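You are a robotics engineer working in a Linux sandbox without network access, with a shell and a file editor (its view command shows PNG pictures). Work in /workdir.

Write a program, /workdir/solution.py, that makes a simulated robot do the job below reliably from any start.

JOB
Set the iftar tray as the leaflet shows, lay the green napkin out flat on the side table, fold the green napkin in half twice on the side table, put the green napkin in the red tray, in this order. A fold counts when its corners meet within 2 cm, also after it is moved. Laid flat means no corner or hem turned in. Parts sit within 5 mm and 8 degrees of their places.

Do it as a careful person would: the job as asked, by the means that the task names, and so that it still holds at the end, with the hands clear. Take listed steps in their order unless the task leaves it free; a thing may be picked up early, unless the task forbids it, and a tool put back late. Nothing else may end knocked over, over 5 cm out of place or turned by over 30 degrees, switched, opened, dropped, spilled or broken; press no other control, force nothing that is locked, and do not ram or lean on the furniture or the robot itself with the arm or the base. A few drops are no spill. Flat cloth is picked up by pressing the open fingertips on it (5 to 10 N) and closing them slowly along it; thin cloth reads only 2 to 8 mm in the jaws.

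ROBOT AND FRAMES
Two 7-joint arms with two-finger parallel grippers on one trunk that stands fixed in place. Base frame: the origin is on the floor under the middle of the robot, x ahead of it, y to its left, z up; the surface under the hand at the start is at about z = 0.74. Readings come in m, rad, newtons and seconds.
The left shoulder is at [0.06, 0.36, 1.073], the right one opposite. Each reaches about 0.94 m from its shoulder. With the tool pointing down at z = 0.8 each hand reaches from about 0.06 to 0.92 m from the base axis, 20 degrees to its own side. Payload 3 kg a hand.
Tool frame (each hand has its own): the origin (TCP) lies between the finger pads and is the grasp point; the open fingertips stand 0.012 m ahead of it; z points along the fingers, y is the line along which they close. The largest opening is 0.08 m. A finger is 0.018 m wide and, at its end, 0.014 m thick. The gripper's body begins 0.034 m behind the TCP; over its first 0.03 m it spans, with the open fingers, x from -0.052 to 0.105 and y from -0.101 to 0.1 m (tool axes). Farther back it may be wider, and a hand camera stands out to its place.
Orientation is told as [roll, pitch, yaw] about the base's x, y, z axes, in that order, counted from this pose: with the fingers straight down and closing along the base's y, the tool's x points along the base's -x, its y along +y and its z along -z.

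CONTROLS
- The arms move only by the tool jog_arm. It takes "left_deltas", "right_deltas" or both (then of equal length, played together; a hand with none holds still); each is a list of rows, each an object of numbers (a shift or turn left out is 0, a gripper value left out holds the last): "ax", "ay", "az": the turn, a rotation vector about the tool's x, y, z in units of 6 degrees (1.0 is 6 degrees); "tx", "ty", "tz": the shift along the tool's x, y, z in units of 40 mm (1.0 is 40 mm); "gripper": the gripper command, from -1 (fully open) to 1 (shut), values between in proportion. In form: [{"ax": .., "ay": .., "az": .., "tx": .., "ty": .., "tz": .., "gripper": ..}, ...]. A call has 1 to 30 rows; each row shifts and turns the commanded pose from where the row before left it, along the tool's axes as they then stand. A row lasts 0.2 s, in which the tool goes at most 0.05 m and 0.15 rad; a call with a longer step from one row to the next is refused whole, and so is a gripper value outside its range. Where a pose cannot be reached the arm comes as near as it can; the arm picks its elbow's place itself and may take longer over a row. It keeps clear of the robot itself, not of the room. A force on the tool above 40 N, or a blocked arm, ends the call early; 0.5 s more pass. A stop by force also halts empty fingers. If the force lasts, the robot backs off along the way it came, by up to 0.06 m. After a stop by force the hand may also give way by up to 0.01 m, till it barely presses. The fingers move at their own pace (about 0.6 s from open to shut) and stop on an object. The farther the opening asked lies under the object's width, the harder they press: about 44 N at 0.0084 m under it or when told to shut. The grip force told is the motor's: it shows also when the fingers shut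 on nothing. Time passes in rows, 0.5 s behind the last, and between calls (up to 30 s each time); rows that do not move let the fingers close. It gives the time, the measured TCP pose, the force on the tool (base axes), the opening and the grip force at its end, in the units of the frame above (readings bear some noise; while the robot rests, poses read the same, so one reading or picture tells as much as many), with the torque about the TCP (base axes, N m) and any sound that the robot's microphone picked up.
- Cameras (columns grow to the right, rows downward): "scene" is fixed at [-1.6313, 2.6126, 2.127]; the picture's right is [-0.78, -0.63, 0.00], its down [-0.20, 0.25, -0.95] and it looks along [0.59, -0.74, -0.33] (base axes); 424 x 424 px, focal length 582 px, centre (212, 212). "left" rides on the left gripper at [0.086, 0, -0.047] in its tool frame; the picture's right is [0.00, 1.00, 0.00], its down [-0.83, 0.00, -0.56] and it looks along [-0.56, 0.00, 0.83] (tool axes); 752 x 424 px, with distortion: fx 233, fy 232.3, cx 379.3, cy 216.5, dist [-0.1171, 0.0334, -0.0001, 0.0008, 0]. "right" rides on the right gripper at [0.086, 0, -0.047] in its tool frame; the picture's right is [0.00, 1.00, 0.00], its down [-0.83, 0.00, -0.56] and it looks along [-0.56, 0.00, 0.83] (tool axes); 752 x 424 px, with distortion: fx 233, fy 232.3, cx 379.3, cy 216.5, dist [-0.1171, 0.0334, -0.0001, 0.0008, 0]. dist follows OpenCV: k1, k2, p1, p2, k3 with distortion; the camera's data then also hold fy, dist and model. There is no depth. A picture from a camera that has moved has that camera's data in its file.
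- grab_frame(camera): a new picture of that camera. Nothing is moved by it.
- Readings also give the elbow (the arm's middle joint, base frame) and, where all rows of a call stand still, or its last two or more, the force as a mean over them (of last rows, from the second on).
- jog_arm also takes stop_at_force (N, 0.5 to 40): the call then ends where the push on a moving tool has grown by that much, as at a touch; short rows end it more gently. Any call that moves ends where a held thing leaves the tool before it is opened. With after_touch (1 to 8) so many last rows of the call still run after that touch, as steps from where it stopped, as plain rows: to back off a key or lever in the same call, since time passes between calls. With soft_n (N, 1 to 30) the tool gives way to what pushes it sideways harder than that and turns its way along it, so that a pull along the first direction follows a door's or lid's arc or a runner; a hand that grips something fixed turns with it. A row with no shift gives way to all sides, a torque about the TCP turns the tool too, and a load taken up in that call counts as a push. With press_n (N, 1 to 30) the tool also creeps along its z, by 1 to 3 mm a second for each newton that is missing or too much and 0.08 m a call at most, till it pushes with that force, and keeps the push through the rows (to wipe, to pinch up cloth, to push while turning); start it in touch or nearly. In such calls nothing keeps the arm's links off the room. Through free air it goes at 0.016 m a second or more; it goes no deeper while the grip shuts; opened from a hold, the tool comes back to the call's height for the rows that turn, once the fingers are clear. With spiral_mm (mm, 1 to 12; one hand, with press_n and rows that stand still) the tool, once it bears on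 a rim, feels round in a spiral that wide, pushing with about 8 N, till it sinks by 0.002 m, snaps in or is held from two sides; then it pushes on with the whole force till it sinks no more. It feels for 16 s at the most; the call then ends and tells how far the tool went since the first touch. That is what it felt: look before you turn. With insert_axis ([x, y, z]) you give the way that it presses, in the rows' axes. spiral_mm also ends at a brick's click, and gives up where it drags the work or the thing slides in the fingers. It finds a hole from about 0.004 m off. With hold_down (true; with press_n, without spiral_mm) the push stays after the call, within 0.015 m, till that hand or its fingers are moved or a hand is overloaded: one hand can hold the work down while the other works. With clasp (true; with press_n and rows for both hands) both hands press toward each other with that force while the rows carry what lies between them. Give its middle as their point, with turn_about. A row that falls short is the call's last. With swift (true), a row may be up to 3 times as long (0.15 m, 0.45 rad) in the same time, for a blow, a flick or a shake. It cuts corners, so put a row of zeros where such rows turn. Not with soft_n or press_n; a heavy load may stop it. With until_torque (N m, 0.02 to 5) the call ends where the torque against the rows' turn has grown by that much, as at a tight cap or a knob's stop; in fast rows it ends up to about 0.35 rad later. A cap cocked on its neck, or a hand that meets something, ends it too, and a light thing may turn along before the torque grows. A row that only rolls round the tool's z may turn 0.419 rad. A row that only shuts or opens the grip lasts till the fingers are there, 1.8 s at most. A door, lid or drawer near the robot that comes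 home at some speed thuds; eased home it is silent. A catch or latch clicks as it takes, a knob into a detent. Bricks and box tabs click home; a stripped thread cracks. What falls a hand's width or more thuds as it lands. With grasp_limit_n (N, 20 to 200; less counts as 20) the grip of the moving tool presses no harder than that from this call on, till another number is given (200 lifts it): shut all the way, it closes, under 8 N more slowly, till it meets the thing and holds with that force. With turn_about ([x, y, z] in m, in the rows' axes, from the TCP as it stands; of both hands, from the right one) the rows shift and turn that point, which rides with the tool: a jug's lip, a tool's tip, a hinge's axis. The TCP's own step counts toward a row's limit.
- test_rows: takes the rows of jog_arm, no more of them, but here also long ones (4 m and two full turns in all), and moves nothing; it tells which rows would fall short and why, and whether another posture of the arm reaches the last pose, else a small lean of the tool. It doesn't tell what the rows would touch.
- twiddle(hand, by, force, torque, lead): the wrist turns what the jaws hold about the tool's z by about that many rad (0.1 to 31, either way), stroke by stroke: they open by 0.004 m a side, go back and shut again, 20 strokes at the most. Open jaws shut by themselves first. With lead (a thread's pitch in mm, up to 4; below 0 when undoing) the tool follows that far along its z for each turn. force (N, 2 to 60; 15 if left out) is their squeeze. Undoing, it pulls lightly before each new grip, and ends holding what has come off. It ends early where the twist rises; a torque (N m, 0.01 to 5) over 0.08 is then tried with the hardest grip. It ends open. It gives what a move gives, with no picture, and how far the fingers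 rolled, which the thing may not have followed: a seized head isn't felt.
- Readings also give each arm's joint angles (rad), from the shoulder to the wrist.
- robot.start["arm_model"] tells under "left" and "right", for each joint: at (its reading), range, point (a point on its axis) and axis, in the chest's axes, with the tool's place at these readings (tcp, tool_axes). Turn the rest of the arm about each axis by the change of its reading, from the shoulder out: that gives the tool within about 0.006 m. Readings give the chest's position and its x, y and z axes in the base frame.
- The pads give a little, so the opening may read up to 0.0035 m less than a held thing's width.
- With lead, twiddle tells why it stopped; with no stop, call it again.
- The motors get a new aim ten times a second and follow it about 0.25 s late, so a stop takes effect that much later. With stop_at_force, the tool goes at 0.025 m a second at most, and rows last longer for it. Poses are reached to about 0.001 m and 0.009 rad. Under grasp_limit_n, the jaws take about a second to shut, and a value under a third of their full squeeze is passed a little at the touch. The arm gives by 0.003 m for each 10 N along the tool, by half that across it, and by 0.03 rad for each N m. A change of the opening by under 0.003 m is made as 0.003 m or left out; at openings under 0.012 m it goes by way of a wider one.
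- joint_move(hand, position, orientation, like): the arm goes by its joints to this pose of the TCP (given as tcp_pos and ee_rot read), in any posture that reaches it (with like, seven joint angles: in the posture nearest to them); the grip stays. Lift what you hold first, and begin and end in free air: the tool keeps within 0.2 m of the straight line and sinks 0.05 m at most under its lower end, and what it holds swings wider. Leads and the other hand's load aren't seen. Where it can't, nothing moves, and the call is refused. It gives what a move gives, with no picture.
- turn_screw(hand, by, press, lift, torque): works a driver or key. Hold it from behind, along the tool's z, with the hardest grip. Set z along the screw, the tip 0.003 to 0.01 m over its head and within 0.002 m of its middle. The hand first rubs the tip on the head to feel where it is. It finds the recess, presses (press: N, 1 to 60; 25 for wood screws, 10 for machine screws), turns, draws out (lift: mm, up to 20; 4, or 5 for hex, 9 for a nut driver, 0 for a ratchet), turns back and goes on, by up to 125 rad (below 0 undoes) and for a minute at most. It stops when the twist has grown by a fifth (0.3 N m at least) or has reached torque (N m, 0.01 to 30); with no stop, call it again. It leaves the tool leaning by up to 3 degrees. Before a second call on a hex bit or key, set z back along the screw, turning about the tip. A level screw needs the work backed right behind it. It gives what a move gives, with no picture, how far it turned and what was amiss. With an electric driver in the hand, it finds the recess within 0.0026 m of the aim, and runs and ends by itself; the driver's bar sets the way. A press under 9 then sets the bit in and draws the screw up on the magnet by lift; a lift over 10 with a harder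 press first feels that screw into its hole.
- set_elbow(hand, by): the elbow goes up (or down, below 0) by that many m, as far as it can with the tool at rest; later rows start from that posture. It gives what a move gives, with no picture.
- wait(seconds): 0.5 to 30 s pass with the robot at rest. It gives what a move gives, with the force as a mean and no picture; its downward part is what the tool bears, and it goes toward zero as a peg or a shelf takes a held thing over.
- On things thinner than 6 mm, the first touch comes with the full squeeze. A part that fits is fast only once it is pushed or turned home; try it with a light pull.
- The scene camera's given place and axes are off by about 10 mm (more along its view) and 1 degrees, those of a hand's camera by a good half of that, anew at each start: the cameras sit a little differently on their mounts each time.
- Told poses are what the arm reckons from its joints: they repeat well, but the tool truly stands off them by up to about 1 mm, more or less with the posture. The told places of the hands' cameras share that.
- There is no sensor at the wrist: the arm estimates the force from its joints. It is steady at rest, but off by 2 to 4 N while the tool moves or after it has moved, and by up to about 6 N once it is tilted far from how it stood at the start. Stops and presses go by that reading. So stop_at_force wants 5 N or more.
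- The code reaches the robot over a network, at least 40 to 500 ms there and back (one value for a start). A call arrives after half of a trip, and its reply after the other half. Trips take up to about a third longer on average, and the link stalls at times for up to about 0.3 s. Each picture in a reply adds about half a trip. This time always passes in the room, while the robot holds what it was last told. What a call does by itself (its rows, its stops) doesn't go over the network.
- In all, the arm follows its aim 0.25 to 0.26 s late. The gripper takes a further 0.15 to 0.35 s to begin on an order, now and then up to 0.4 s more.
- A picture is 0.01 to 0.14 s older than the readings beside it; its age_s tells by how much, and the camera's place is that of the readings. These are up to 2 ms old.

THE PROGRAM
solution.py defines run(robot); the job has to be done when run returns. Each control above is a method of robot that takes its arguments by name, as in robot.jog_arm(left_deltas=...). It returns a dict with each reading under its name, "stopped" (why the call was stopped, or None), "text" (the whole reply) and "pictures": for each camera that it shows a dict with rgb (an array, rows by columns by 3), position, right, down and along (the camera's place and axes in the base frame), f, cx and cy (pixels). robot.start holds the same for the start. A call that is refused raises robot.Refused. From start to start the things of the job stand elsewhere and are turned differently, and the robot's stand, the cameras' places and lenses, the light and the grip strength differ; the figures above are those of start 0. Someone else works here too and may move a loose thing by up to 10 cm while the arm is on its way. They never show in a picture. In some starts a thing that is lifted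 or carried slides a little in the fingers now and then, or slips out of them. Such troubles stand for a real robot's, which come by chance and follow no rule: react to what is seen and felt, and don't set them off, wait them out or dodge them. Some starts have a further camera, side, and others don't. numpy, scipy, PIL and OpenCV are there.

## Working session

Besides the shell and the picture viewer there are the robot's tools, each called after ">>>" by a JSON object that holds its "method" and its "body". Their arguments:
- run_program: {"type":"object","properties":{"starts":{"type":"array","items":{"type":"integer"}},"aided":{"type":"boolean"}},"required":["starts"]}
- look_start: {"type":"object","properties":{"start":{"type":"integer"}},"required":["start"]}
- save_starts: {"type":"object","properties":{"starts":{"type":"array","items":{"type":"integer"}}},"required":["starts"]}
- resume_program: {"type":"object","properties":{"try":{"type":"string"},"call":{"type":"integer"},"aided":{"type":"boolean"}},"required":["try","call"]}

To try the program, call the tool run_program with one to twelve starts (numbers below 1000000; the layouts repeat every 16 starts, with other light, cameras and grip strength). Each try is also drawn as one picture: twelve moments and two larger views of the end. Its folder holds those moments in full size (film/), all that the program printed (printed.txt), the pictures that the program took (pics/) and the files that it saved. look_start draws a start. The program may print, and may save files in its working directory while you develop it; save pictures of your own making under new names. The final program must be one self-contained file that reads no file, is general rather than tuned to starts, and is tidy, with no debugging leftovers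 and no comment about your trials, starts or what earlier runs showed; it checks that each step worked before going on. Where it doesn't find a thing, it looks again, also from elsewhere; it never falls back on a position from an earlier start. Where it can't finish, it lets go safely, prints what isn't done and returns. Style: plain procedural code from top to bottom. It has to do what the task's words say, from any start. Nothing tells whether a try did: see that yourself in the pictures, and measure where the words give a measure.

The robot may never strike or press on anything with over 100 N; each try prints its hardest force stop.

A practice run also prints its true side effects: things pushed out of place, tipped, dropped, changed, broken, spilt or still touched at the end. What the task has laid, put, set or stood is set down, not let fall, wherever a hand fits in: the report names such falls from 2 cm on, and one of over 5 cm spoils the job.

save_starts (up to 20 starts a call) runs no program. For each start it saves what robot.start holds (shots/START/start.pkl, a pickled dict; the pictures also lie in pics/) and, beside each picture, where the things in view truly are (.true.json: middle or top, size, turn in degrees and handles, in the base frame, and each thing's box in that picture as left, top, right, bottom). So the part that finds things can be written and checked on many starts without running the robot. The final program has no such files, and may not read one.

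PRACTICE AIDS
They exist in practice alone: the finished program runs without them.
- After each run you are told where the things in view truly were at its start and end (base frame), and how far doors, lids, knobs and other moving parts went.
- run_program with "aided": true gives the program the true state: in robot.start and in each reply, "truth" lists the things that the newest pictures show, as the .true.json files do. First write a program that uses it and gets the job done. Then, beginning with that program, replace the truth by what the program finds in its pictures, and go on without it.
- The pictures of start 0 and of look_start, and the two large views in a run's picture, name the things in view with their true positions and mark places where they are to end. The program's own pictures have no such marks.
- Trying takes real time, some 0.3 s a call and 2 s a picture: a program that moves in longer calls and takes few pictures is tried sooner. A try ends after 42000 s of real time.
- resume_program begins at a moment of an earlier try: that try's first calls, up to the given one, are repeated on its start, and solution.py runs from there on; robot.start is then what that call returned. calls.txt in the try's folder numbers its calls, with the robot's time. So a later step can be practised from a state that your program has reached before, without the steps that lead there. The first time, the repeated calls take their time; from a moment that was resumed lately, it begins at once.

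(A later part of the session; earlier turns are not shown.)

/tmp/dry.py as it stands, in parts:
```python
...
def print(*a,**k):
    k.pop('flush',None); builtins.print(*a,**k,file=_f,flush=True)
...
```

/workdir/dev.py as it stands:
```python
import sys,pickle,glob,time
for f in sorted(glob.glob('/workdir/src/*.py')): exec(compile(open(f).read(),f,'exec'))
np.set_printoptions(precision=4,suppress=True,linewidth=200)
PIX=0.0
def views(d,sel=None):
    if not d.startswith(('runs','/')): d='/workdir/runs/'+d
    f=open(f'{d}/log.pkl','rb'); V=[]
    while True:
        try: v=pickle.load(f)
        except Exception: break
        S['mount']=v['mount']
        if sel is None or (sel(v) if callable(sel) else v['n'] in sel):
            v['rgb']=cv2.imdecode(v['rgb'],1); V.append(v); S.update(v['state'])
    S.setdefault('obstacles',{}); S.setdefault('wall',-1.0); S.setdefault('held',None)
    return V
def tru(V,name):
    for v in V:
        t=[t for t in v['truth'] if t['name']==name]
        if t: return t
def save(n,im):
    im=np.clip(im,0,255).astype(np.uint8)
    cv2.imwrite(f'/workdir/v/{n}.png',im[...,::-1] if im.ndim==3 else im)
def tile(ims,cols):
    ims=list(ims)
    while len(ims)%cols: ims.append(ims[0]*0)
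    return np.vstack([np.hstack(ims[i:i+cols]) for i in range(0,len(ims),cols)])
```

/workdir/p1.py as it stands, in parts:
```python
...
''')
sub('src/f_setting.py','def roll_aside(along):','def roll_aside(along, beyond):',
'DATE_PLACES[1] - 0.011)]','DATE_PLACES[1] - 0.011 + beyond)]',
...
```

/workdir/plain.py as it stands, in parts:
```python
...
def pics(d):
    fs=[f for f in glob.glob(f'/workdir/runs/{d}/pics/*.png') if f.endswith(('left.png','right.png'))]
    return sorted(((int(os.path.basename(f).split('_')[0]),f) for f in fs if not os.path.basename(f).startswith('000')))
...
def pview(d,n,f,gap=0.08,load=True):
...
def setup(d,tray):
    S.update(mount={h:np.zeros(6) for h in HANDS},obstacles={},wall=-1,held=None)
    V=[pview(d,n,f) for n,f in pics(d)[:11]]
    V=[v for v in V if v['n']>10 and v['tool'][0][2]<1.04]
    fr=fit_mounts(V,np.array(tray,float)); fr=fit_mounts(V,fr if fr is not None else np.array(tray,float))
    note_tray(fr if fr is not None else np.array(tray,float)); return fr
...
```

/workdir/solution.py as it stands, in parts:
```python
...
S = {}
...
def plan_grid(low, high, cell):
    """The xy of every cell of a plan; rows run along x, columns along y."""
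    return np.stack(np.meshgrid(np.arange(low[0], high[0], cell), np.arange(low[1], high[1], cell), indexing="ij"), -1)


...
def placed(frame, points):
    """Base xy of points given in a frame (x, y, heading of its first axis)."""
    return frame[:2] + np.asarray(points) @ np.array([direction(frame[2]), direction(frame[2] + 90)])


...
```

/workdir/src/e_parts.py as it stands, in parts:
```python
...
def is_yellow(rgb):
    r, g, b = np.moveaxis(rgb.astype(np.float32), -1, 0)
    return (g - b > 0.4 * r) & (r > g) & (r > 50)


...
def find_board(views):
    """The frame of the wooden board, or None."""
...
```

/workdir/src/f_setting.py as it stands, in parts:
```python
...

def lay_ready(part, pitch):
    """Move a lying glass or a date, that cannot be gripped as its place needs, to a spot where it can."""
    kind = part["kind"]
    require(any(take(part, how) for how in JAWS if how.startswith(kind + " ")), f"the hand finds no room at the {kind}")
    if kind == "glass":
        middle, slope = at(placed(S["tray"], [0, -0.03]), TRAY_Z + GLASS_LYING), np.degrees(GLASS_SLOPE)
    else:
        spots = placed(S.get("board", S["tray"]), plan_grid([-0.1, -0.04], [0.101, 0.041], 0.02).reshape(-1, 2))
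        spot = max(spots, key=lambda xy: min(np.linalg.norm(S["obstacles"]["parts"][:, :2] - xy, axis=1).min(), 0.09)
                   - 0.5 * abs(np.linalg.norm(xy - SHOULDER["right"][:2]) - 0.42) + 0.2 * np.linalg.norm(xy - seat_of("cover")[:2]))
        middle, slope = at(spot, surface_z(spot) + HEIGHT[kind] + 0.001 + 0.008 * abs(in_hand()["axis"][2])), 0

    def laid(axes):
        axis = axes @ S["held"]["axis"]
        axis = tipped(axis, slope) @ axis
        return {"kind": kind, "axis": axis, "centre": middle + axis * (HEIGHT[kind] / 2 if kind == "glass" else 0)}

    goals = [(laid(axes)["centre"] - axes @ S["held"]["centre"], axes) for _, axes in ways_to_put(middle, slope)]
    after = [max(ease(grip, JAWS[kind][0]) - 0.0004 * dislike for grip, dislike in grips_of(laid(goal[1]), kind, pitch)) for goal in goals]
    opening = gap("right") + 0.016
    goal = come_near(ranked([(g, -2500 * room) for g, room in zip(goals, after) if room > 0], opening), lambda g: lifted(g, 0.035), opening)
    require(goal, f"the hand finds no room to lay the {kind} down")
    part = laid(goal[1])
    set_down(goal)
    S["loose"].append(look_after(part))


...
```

View /workdir/v/a.png

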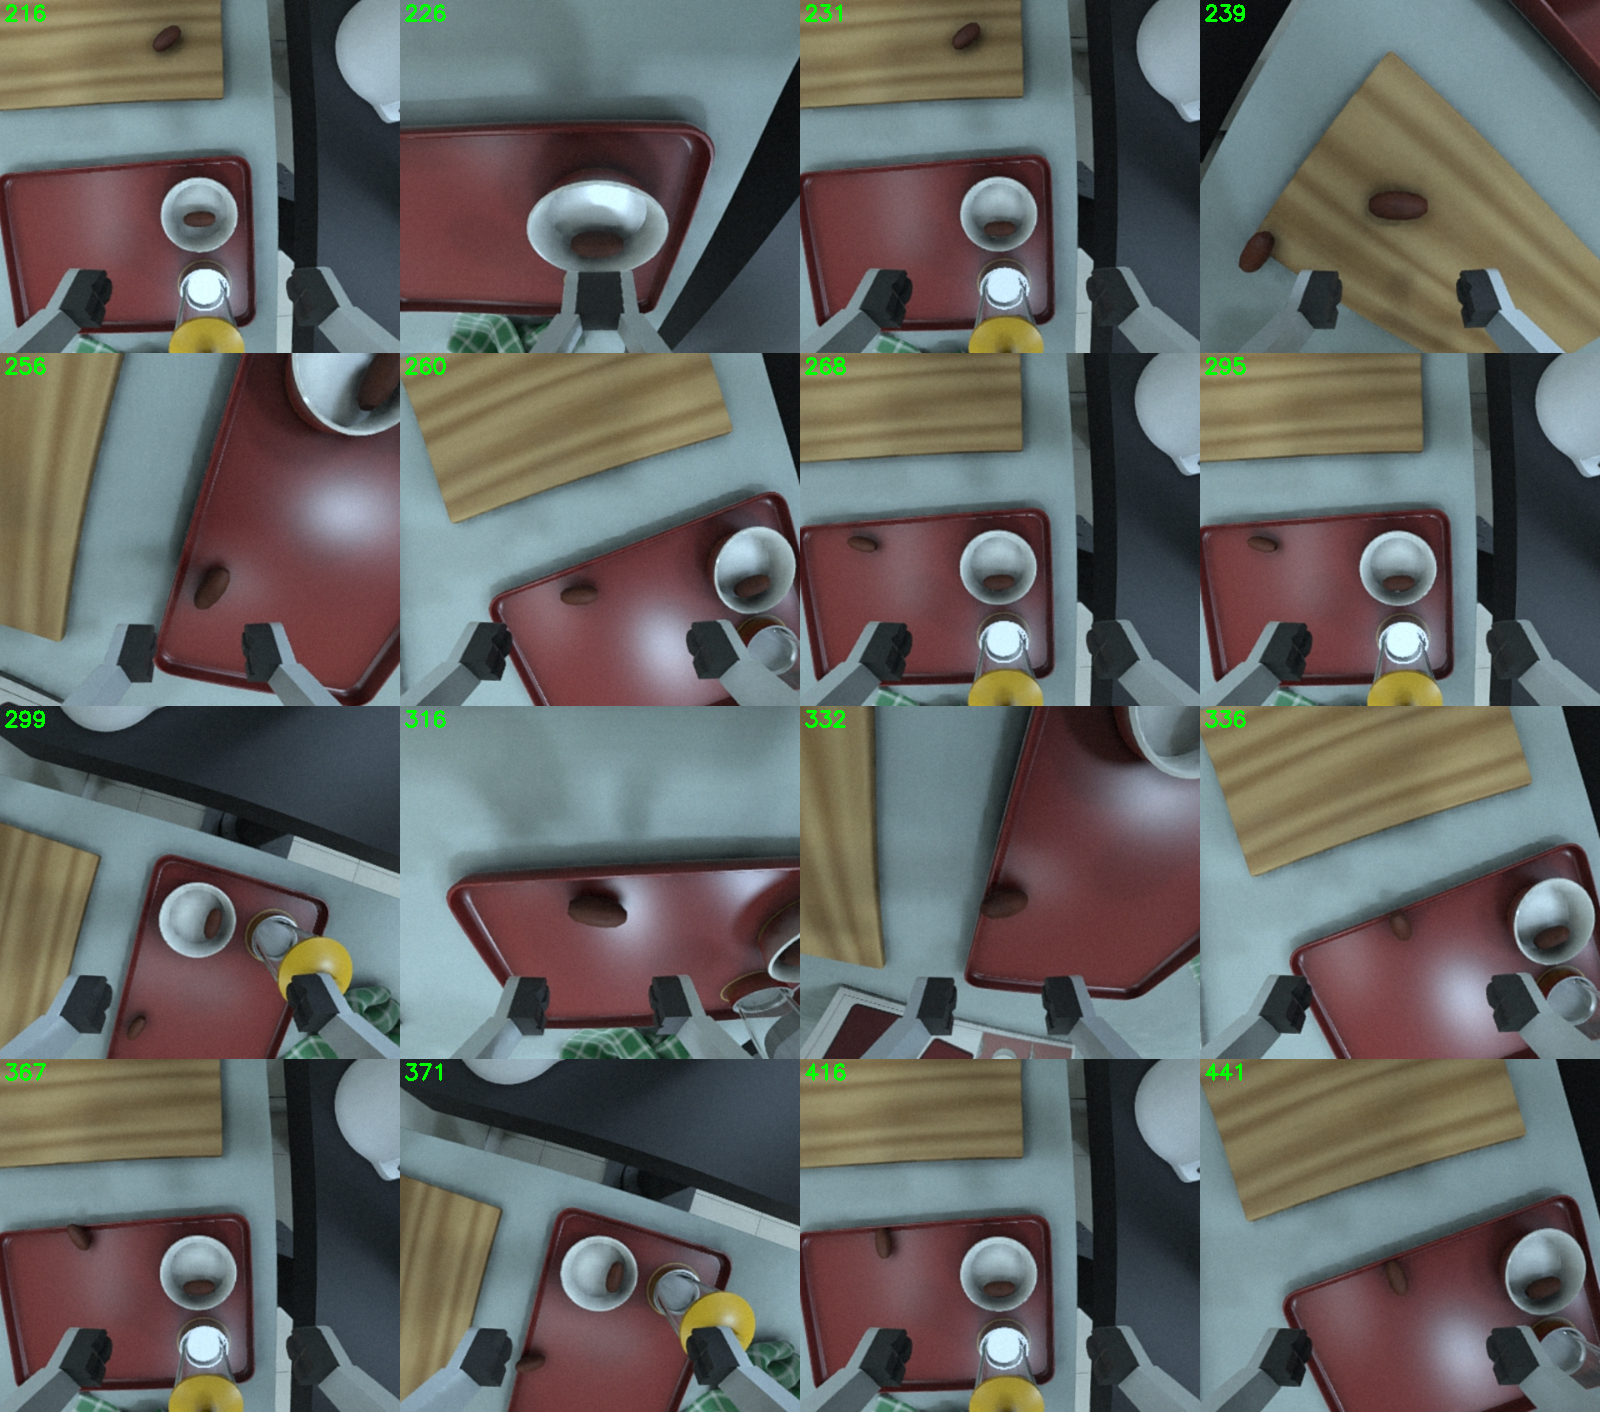

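View /workdir/v/b.png

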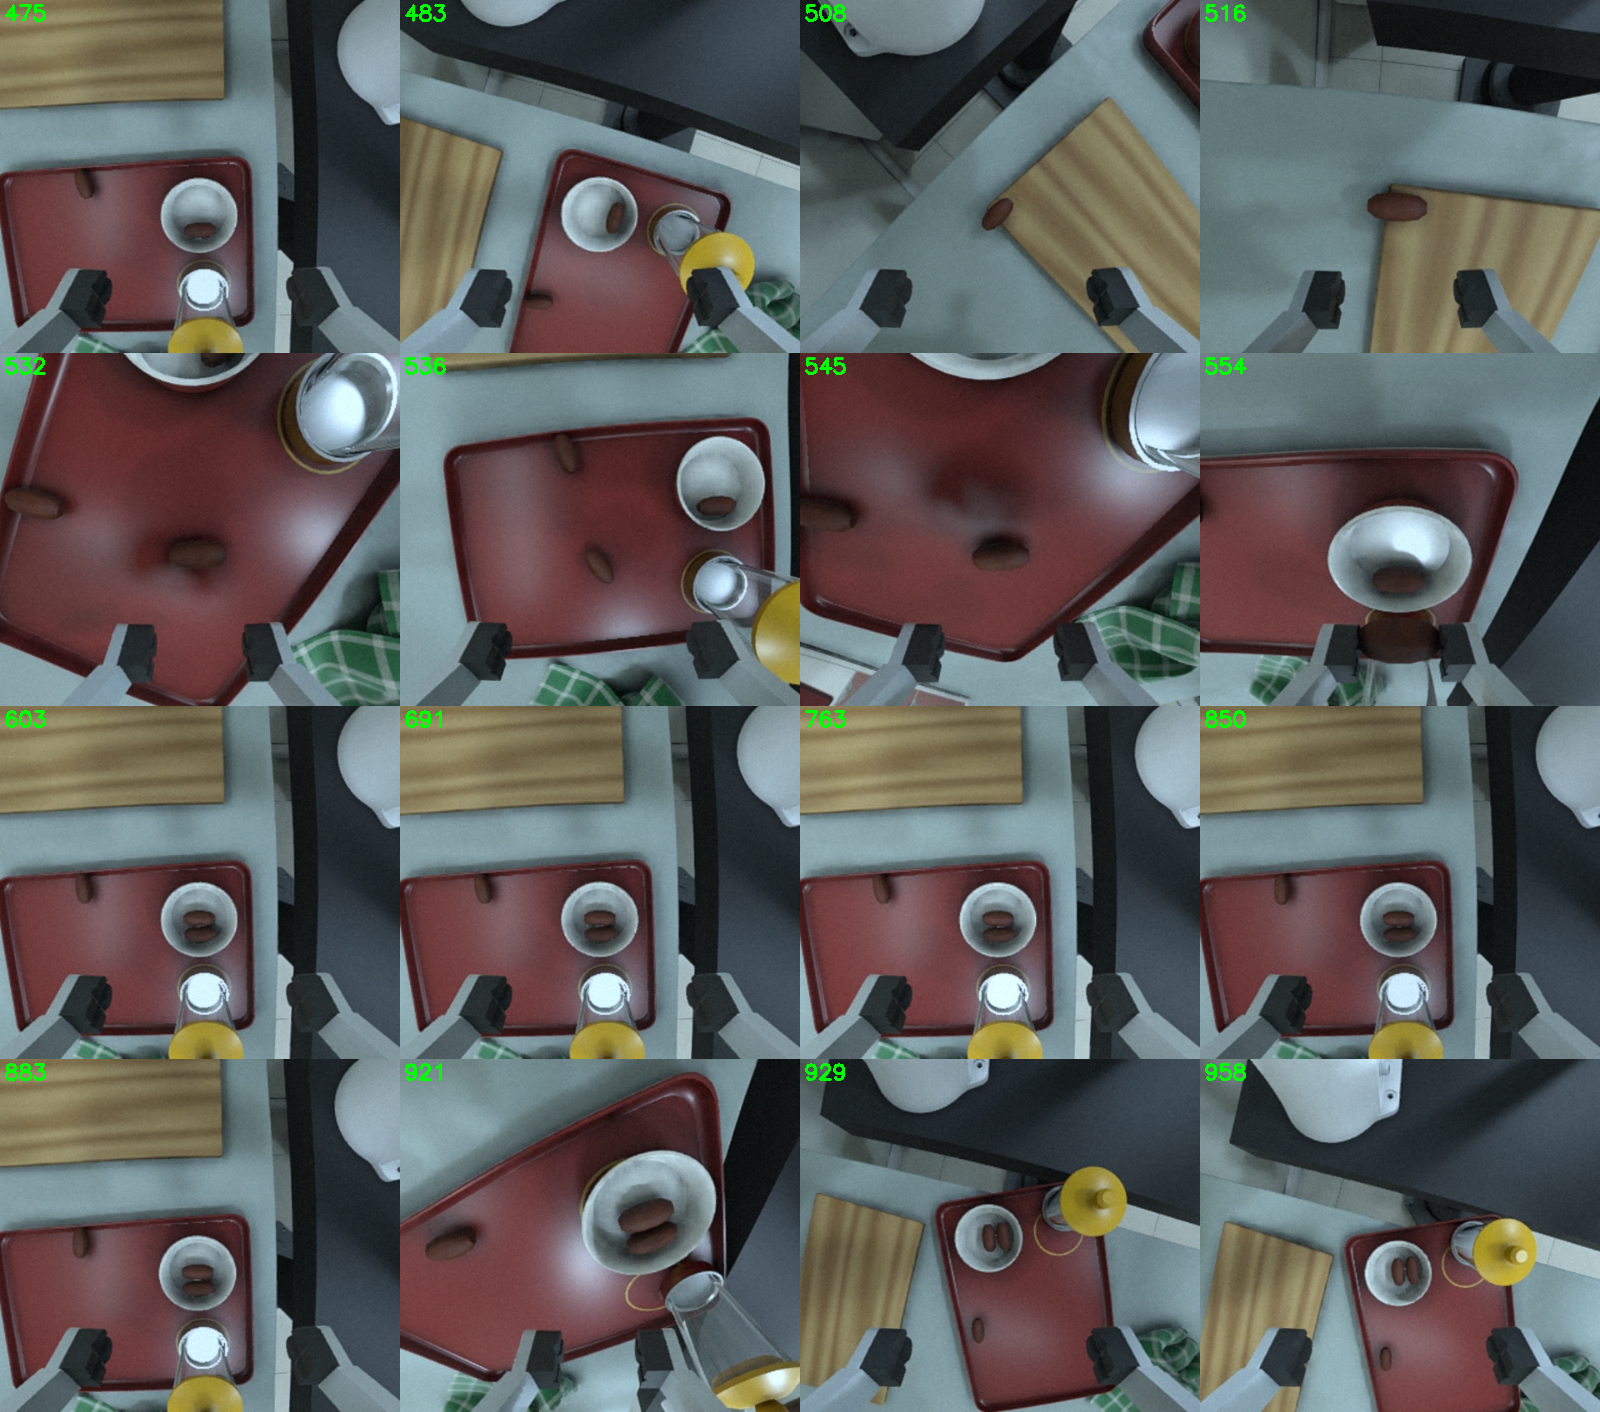

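View /workdir/v/c.png

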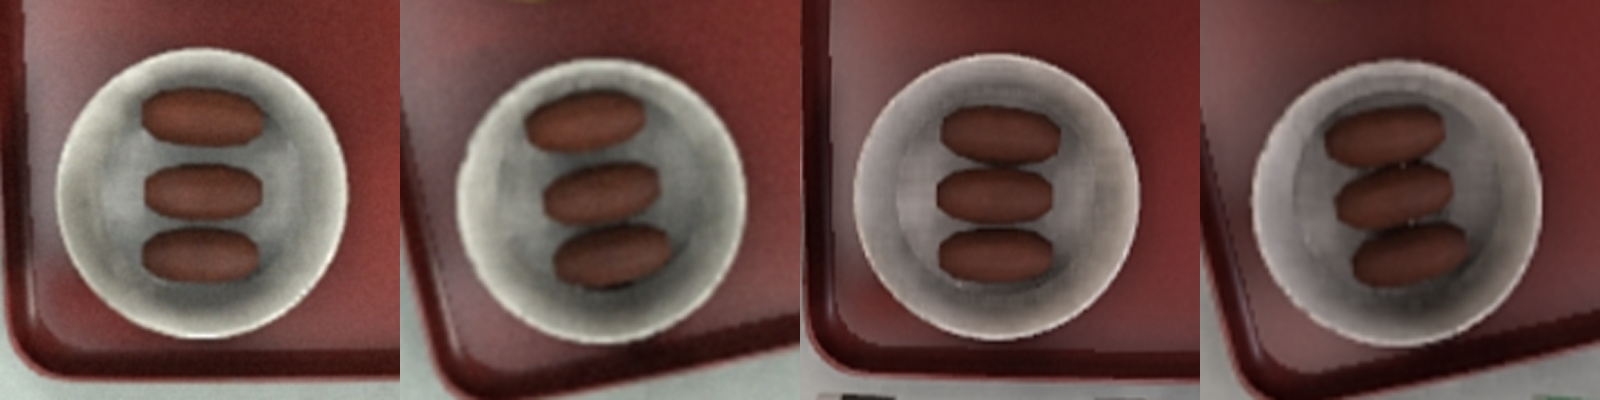

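```bash
cd /workdir; grep -n "TRAY_HALF =\|_RING =\|TIME_ALLOWED" src/*.py; cat src/k_run.py; grep -n -B12 -A14 "< TIME_ALLOWED\|> TIME_ALLOWED" src/j_cloth.py; grep -n -A22 "^def find_board" src/*.py
python - <<'E'
f='src/f_setting.py'; s=open(f).read()
old='''        spots = placed(S.get("board", S["tray"]), plan_grid([-0.1, -0.04], [0.101, 0.041], 0.02).reshape(-1, 2))
        spot = max(spots, key'''
new='''        spot = max(spots_for_date(), key'''
assert old in s; s=s.replace(old,new)
old='''def lay_ready(part, pitch):'''
new='''def spots_for_date():
    """Where a date may lie for a while, well away from any rim: on the board, or else in the tray's empty half."""
    if "board" in S:
        return placed(S["board"], plan_grid([-0.1, -0.04], [0.101, 0.041], 0.02).reshape(-1, 2))
    return placed(S["tray"], plan_grid([-0.03, -0.05], [0.031, -0.029], 0.02).reshape(-1, 2))


def lay_ready(part, pitch):'''
s=s.replace(old,new); open(f,'w').write(s)
E
cat > t82.py <<'E'
exec(open('plain.py').read())
d='126_start135'
ims=[cv2.imread(f'runs/{d}/pics/{n}_right.png')[...,::-1].copy() for n in ('049','053','059','065','907','911')]
save('a',tile(ims,2))
S['tray']=np.array([.4,-.15,90.]); print(spots_for_date())
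E
cat src/*.py > solution.py; python t82.py
```

```text
src/c_tray.py:8:BOWL_RING = np.array([-0.046, 0.097])
src/c_tray.py:9:GLASS_RING = np.array([0.052, 0.097])
src/c_tray.py:11:TRAY_HALF = np.array([0.11, 0.16])
src/j_cloth.py:6:TIME_ALLOWED = 2600   # seconds after which no further work on it is begun
src/j_cloth.py:415:    for turns in itertools.takewhile(lambda _: S["reading"]["time"] < TIME_ALLOWED, range(NAPKIN_TURNS)):


# ---------------------------------------------------------------- the job

def run(robot):
    S.clear()
    S.update(robot=robot, reading=robot.start, mount={hand: np.zeros(6) for hand in HANDS},
             obstacles={}, wall=-1.0, table=(0.0, 1.0), held=None, loose=[], set=[], tried=[], margin=0.004, hems=np.zeros(2))
    done = set()
    if any(attempt(look_round) for _ in range(3)) and set_tray():
        if row_is_true():
            done.add(SET)
        else:
            print("All parts are on the tray, but a date has rolled off its place in the bowl.")
        see_to_napkin(done)
        for hand in HANDS:
            attempt(park, hand)
    for step in (SET, LAY, FOLD, PUT):
        print(f"{'Done' if step in done else 'NOT done'}: {step}.")
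403-            attempt(move, hand, at(pose(hand)[0], 0.77), step=0.015)
404-        set_fingers(hand, 0.05)
405-    attempt(follow, {hand: [(pose(hand)[0] - 0.06 * pose(hand)[1][:, 2], pose(hand)[1])] for hand in empty})
406-    for hand in empty:
407-        attempt(park, hand)
408-    for hand in holding[:1]:
409-        attempt(trail_down, hand)
410-
411-
412-def see_to_napkin(done):
413-    """Look at the napkin and do what comes next with it, till it lies folded in the tray. Keeps account in done."""
414-    mishaps, middle = 0, flat_end() + [0.13, -0.05]
415:    for turns in itertools.takewhile(lambda _: S["reading"]["time"] < TIME_ALLOWED, range(NAPKIN_TURNS)):
416-        try:
417-            napkin = see_napkin(middle)
418-            middle = flat_end() + [0.13, 0]
419-            in_tray = (np.abs(within(S["tray"], napkin["outline"])) < TRAY_HALF).all()
420-            on_table = (np.abs(within(S["tray"], napkin["middle"])) > TRAY_HALF + 0.05).any()
421-            done -= {FOLD}
422-            if LAY in done and (in_tray and lies_folded(napkin, 0.0) or on_table and lies_folded(napkin, 0.006) and mishaps < 3):
423-                done.add(FOLD)
424-                if in_tray:
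425-                    done.add(PUT)
426-                    return
427-                put_in_tray(napkin)
428-                middle = placed(S["tray"], FREE_END)
429-            elif lies_flat(napkin, np.clip(0.002 * (turns - 2), 0, 0.012)) and mishaps < 3:
src/e_parts.py:265:def find_board(views):
src/e_parts.py-266-    """The frame of the wooden board, or None."""
src/e_parts.py-267-    grid = plan_grid([S["table"][0], S["tray"][1] - 0.6], [0.9, S["tray"][1]], 0.002)
src/e_parts.py-268-
src/e_parts.py-269-    def wooden(rgb, valid):
src/e_parts.py-270-        r, g, b = np.moveaxis(cv2.blur(rgb, (3, 3)), -1, 0)
src/e_parts.py-271-        return (r > 1.1 * g) & (g - b > 0.13 * r) & ~is_yellow(rgb)
src/e_parts.py-272-
src/e_parts.py-273-    wood = cv2.morphologyEx((over_views(views, grid, BOARD_Z, wooden) > 0.3).astype(np.uint8), cv2.MORPH_OPEN, np.ones((5, 5)))
src/e_parts.py-274-    contour = max(cv2.findContours(wood, cv2.RETR_EXTERNAL, cv2.CHAIN_APPROX_NONE)[0], key=cv2.contourArea, default=None)
src/e_parts.py-275-    if contour is None or cv2.contourArea(contour) < 5000:
src/e_parts.py-276-        return None
src/e_parts.py-277-    frame = rectangle_of({"outline": grid[contour[:, 0, 1], contour[:, 0, 0]]})[0]
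src/e_parts.py-278-    centres, axes = poses_round(frame[:2], 0.021, 0, raised(direction(frame[2] + np.arange(-8, 9)).T, 0))
src/e_parts.py-279-    board = refine(views, best_of(views, "board", raised(centres[:, :2], BOARD_Z), axes), (0.0015, 0.0015, 0), (0.01, 0.01, 0))
src/e_parts.py-280-    return np.r_[board["centre"][:2], heading(board["axis"])]
src/e_parts.py-281-
src/e_parts.py-282-
src/e_parts.py-283-def middle_of(part):
src/e_parts.py-284-    return part["centre"] - part["axis"] * (HEIGHT["glass"] / 2 if part["kind"] == "glass" else 0.0)
src/e_parts.py-285-
src/e_parts.py-286-
src/e_parts.py-287-def tilt_of(part):
[[ 0.45 -0.18]
 [ 0.43 -0.18]
 [ 0.45 -0.16]
 [ 0.43 -0.16]
 [ 0.45 -0.14]
 [ 0.43 -0.14]
 [ 0.45 -0.12]
 [ 0.43 -0.12]]
```

View /workdir/v/a.png

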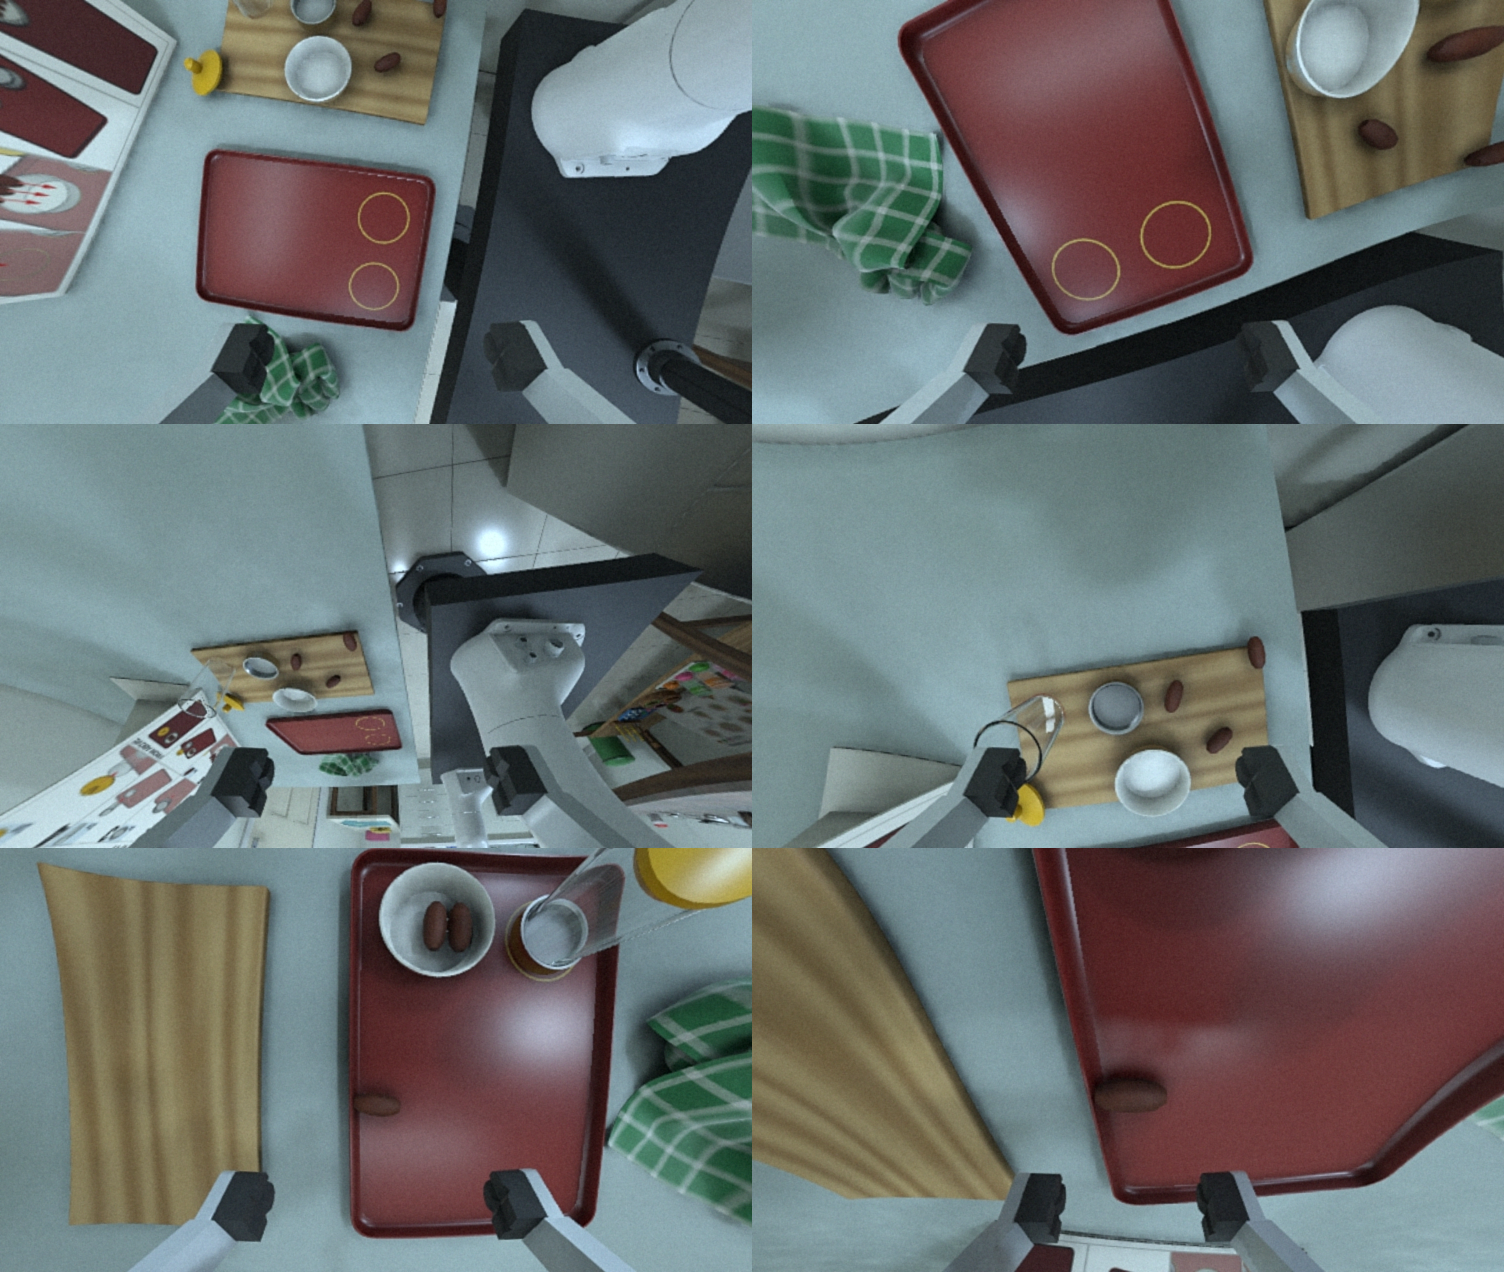

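```bash
cd /workdir; cat > t83.py <<'E'
exec(open('plain.py').read())
from multiprocessing import Pool
def one(a):
    s,tr,x0=a
    d=f'126_start{s}'; setup(d,tr); S['table']=(x0,1.0)
    P=[(n,f) for n,f in pics(d) if f.endswith('right.png')][5:8]
    V=[pview(d,n,f) for n,f in P]
    return s,[n for n,f in P],np.round(S['tray'],3),find_board(V)
for r in Pool(3).map(one,((135,[.39,-.17,80],.2),(132,[.424,-.219,-97],.2),(141,[.542,-.252,-103],.3))): print(*r)
E
python t83.py
python - <<'E'
import cv2,numpy as np
im=cv2.imread('/workdir/runs/126_start135/pics/065_right.png')[...,::-1].astype(float)
print(im[240:260,440:490].reshape(-1,3).mean(0), im[100:150,300:400].reshape(-1,3).mean(0))
f='/workdir/src/e_parts.py'; s=open(f).read()
old='''        r, g, b = np.moveaxis(cv2.blur(rgb, (3, 3)), -1, 0)
        return (r > 1.1 * g) & (g - b > 0.13 * r) & ~is_yellow(rgb)'''
new='''        r, g, b = np.moveaxis(cv2.blur(rgb, (3, 3)), -1, 0)
        return (r > redness * g) & (g - b > 0.13 * r) & ~is_yellow(rgb)'''
assert old in s; s=s.replace(old,new)
s=s.replace('''def find_board(views):
    """The frame of the wooden board, or None."""''','''def find_board(views, redness=1.1):
    """The frame of the wooden board, or None. In bluish light its wood looks less red."""''')
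old='''    if contour is None or cv2.contourArea(contour) < 5000:
        return None
    frame = rectangle_of'''
assert old in s
s=s.replace(old,'''    if contour is None or cv2.contourArea(contour) < 5000:
        return find_board(views, 1.0) if redness > 1.0 else None
    frame = rectangle_of''')
open(f,'w').write(s)
E
cat src/*.py > solution.py; python t83.py; grep -n -A6 "^def is_yellow" src/*.py
```

```text
135 [59, 65, 74] [ 0.39 -0.17 80.  ] None
132 [54, 59, 64] [  0.424  -0.22  -97.043] [ 0.4331 -0.5041  0.2848]
141 [52, 56, 61] [   0.542   -0.253 -102.785] [ 0.5309 -0.5094  0.5702]
[129.079 120.207  91.748] [109.0988 132.1424 132.9826]
135 [59, 65, 74] [ 0.39 -0.17 80.  ] [ 0.4297 -0.382  -1.5184]
132 [54, 59, 64] [  0.424  -0.22  -97.043] [ 0.4331 -0.5041  0.2848]
141 [52, 56, 61] [   0.542   -0.253 -102.785] [ 0.5309 -0.5094  0.5702]
src/e_parts.py:128:def is_yellow(rgb):
src/e_parts.py-129-    r, g, b = np.moveaxis(rgb.astype(np.float32), -1, 0)
src/e_parts.py-130-    return (g - b > 0.4 * r) & (r > g) & (r > 50)
src/e_parts.py-131-
src/e_parts.py-132-
src/e_parts.py-133-def is_there(part):
src/e_parts.py-134-    """Whether the part's views show its outlines and its colour."""
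```

```bash
cd /workdir; for d in runs/12[356]_start*; do a=$(stat -c %Y $d/solution.py); p=$(stat -c %Y $d/pics/000_left.png); b=$(stat -c %Y $d/film.png); echo $d $(date -u -d @$a +%H:%M) $(date -u -d @$p +%H:%M) $(date -u -d @$b +%H:%M) $(tail -1 $d/calls.txt); done; nproc; uptime
```

```text
runs/123_start123 16:55 00:00 00:00 1996 2939.0 s jog_arm
runs/123_start124 16:55 00:00 00:00 648 987.8 s joint_move
runs/123_start125 16:55 00:00 00:00 1071 1527.5 s jog_arm
runs/123_start126 16:55 00:00 00:00 1188 1686.2 s jog_arm
runs/123_start127 16:55 00:00 00:00 1265 1855.0 s grab_frame
runs/123_start128 16:55 00:00 00:00 1640 2548.7 s jog_arm
runs/123_start129 16:55 00:00 00:00 42 37.7 s grab_frame
runs/123_start130 16:55 00:00 00:00 404 695.0 s jog_arm
runs/123_start131 16:55 00:00 00:00 487 732.5 s joint_move
runs/123_start137 16:55 00:00 00:00 1960 2865.5 s joint_move
runs/125_start127 20:02 00:00 00:00 255 375.5 s grab_frame
runs/125_start129 20:02 00:00 00:00 310 403.1 s grab_frame
runs/125_start137 20:02 00:00 00:00 66 117.9 s jog_arm
runs/126_start132 20:11 00:00 00:00 500 724.3 s joint_move
runs/126_start133 20:10 00:00 00:00 627 909.0 s joint_move
runs/126_start134 20:11 00:00 00:00 583 925.6 s joint_move
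runs/126_start135 20:11 00:00 00:00 1135 1484.6 s jog_arm
runs/126_start136 20:10 00:00 00:00 498 679.9 s jog_arm
runs/126_start138 20:10 00:00 00:00 1332 2132.6 s joint_move
runs/126_start139 20:10 00:00 00:00 1058 1324.6 s joint_move
runs/126_start140 20:10 00:00 00:00 1304 1695.9 s joint_move
runs/126_start141 20:11 00:00 00:00 757 1057.2 s jog_arm
runs/126_start153 20:10 00:00 00:00 480 700.1 s joint_move
2
 21:20:54 up 10:02,  0 users,  load average: 1.16, 0.34, 0.16
```

```bash
cd /workdir; sed -i 's/^TIME_ALLOWED = 2600 /TIME_ALLOWED = 1900 /' src/j_cloth.py; cat src/*.py > solution.py; cp solution.py final_v5.py; python -c "import solution"; diff final_v4.py final_v5.py
```

```text
983,984c983,984
< def find_board(views):
<     """The frame of the wooden board, or None."""
---
> def find_board(views, redness=1.1):
>     """The frame of the wooden board, or None. In bluish light its wood looks less red."""
989c989
<         return (r > 1.1 * g) & (g - b > 0.13 * r) & ~is_yellow(rgb)
---
>         return (r > redness * g) & (g - b > 0.13 * r) & ~is_yellow(rgb)
994c994
<         return None
---
>         return find_board(views, 1.0) if redness > 1.0 else None
1270a1271,1277
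> def spots_for_date():
>     """Where a date may lie for a while, well away from any rim: on the board, or else in the tray's empty half."""
>     if "board" in S:
>         return placed(S["board"], plan_grid([-0.1, -0.04], [0.101, 0.041], 0.02).reshape(-1, 2))
>     return placed(S["tray"], plan_grid([-0.03, -0.05], [0.031, -0.029], 0.02).reshape(-1, 2))
> 
> 
1278,1279c1285
<         spots = placed(S.get("board", S["tray"]), plan_grid([-0.1, -0.04], [0.101, 0.041], 0.02).reshape(-1, 2))
<         spot = max(spots, key=lambda xy: min(np.linalg.norm(S["obstacles"]["parts"][:, :2] - xy, axis=1).min(), 0.09)
---
>         spot = max(spots_for_date(), key=lambda xy: min(np.linalg.norm(S["obstacles"]["parts"][:, :2] - xy, axis=1).min(), 0.09)
1820c1826
< TIME_ALLOWED = 2600   # seconds after which no further work on it is begun
---
> TIME_ALLOWED = 1900   # seconds after which no further work on it is begun
```

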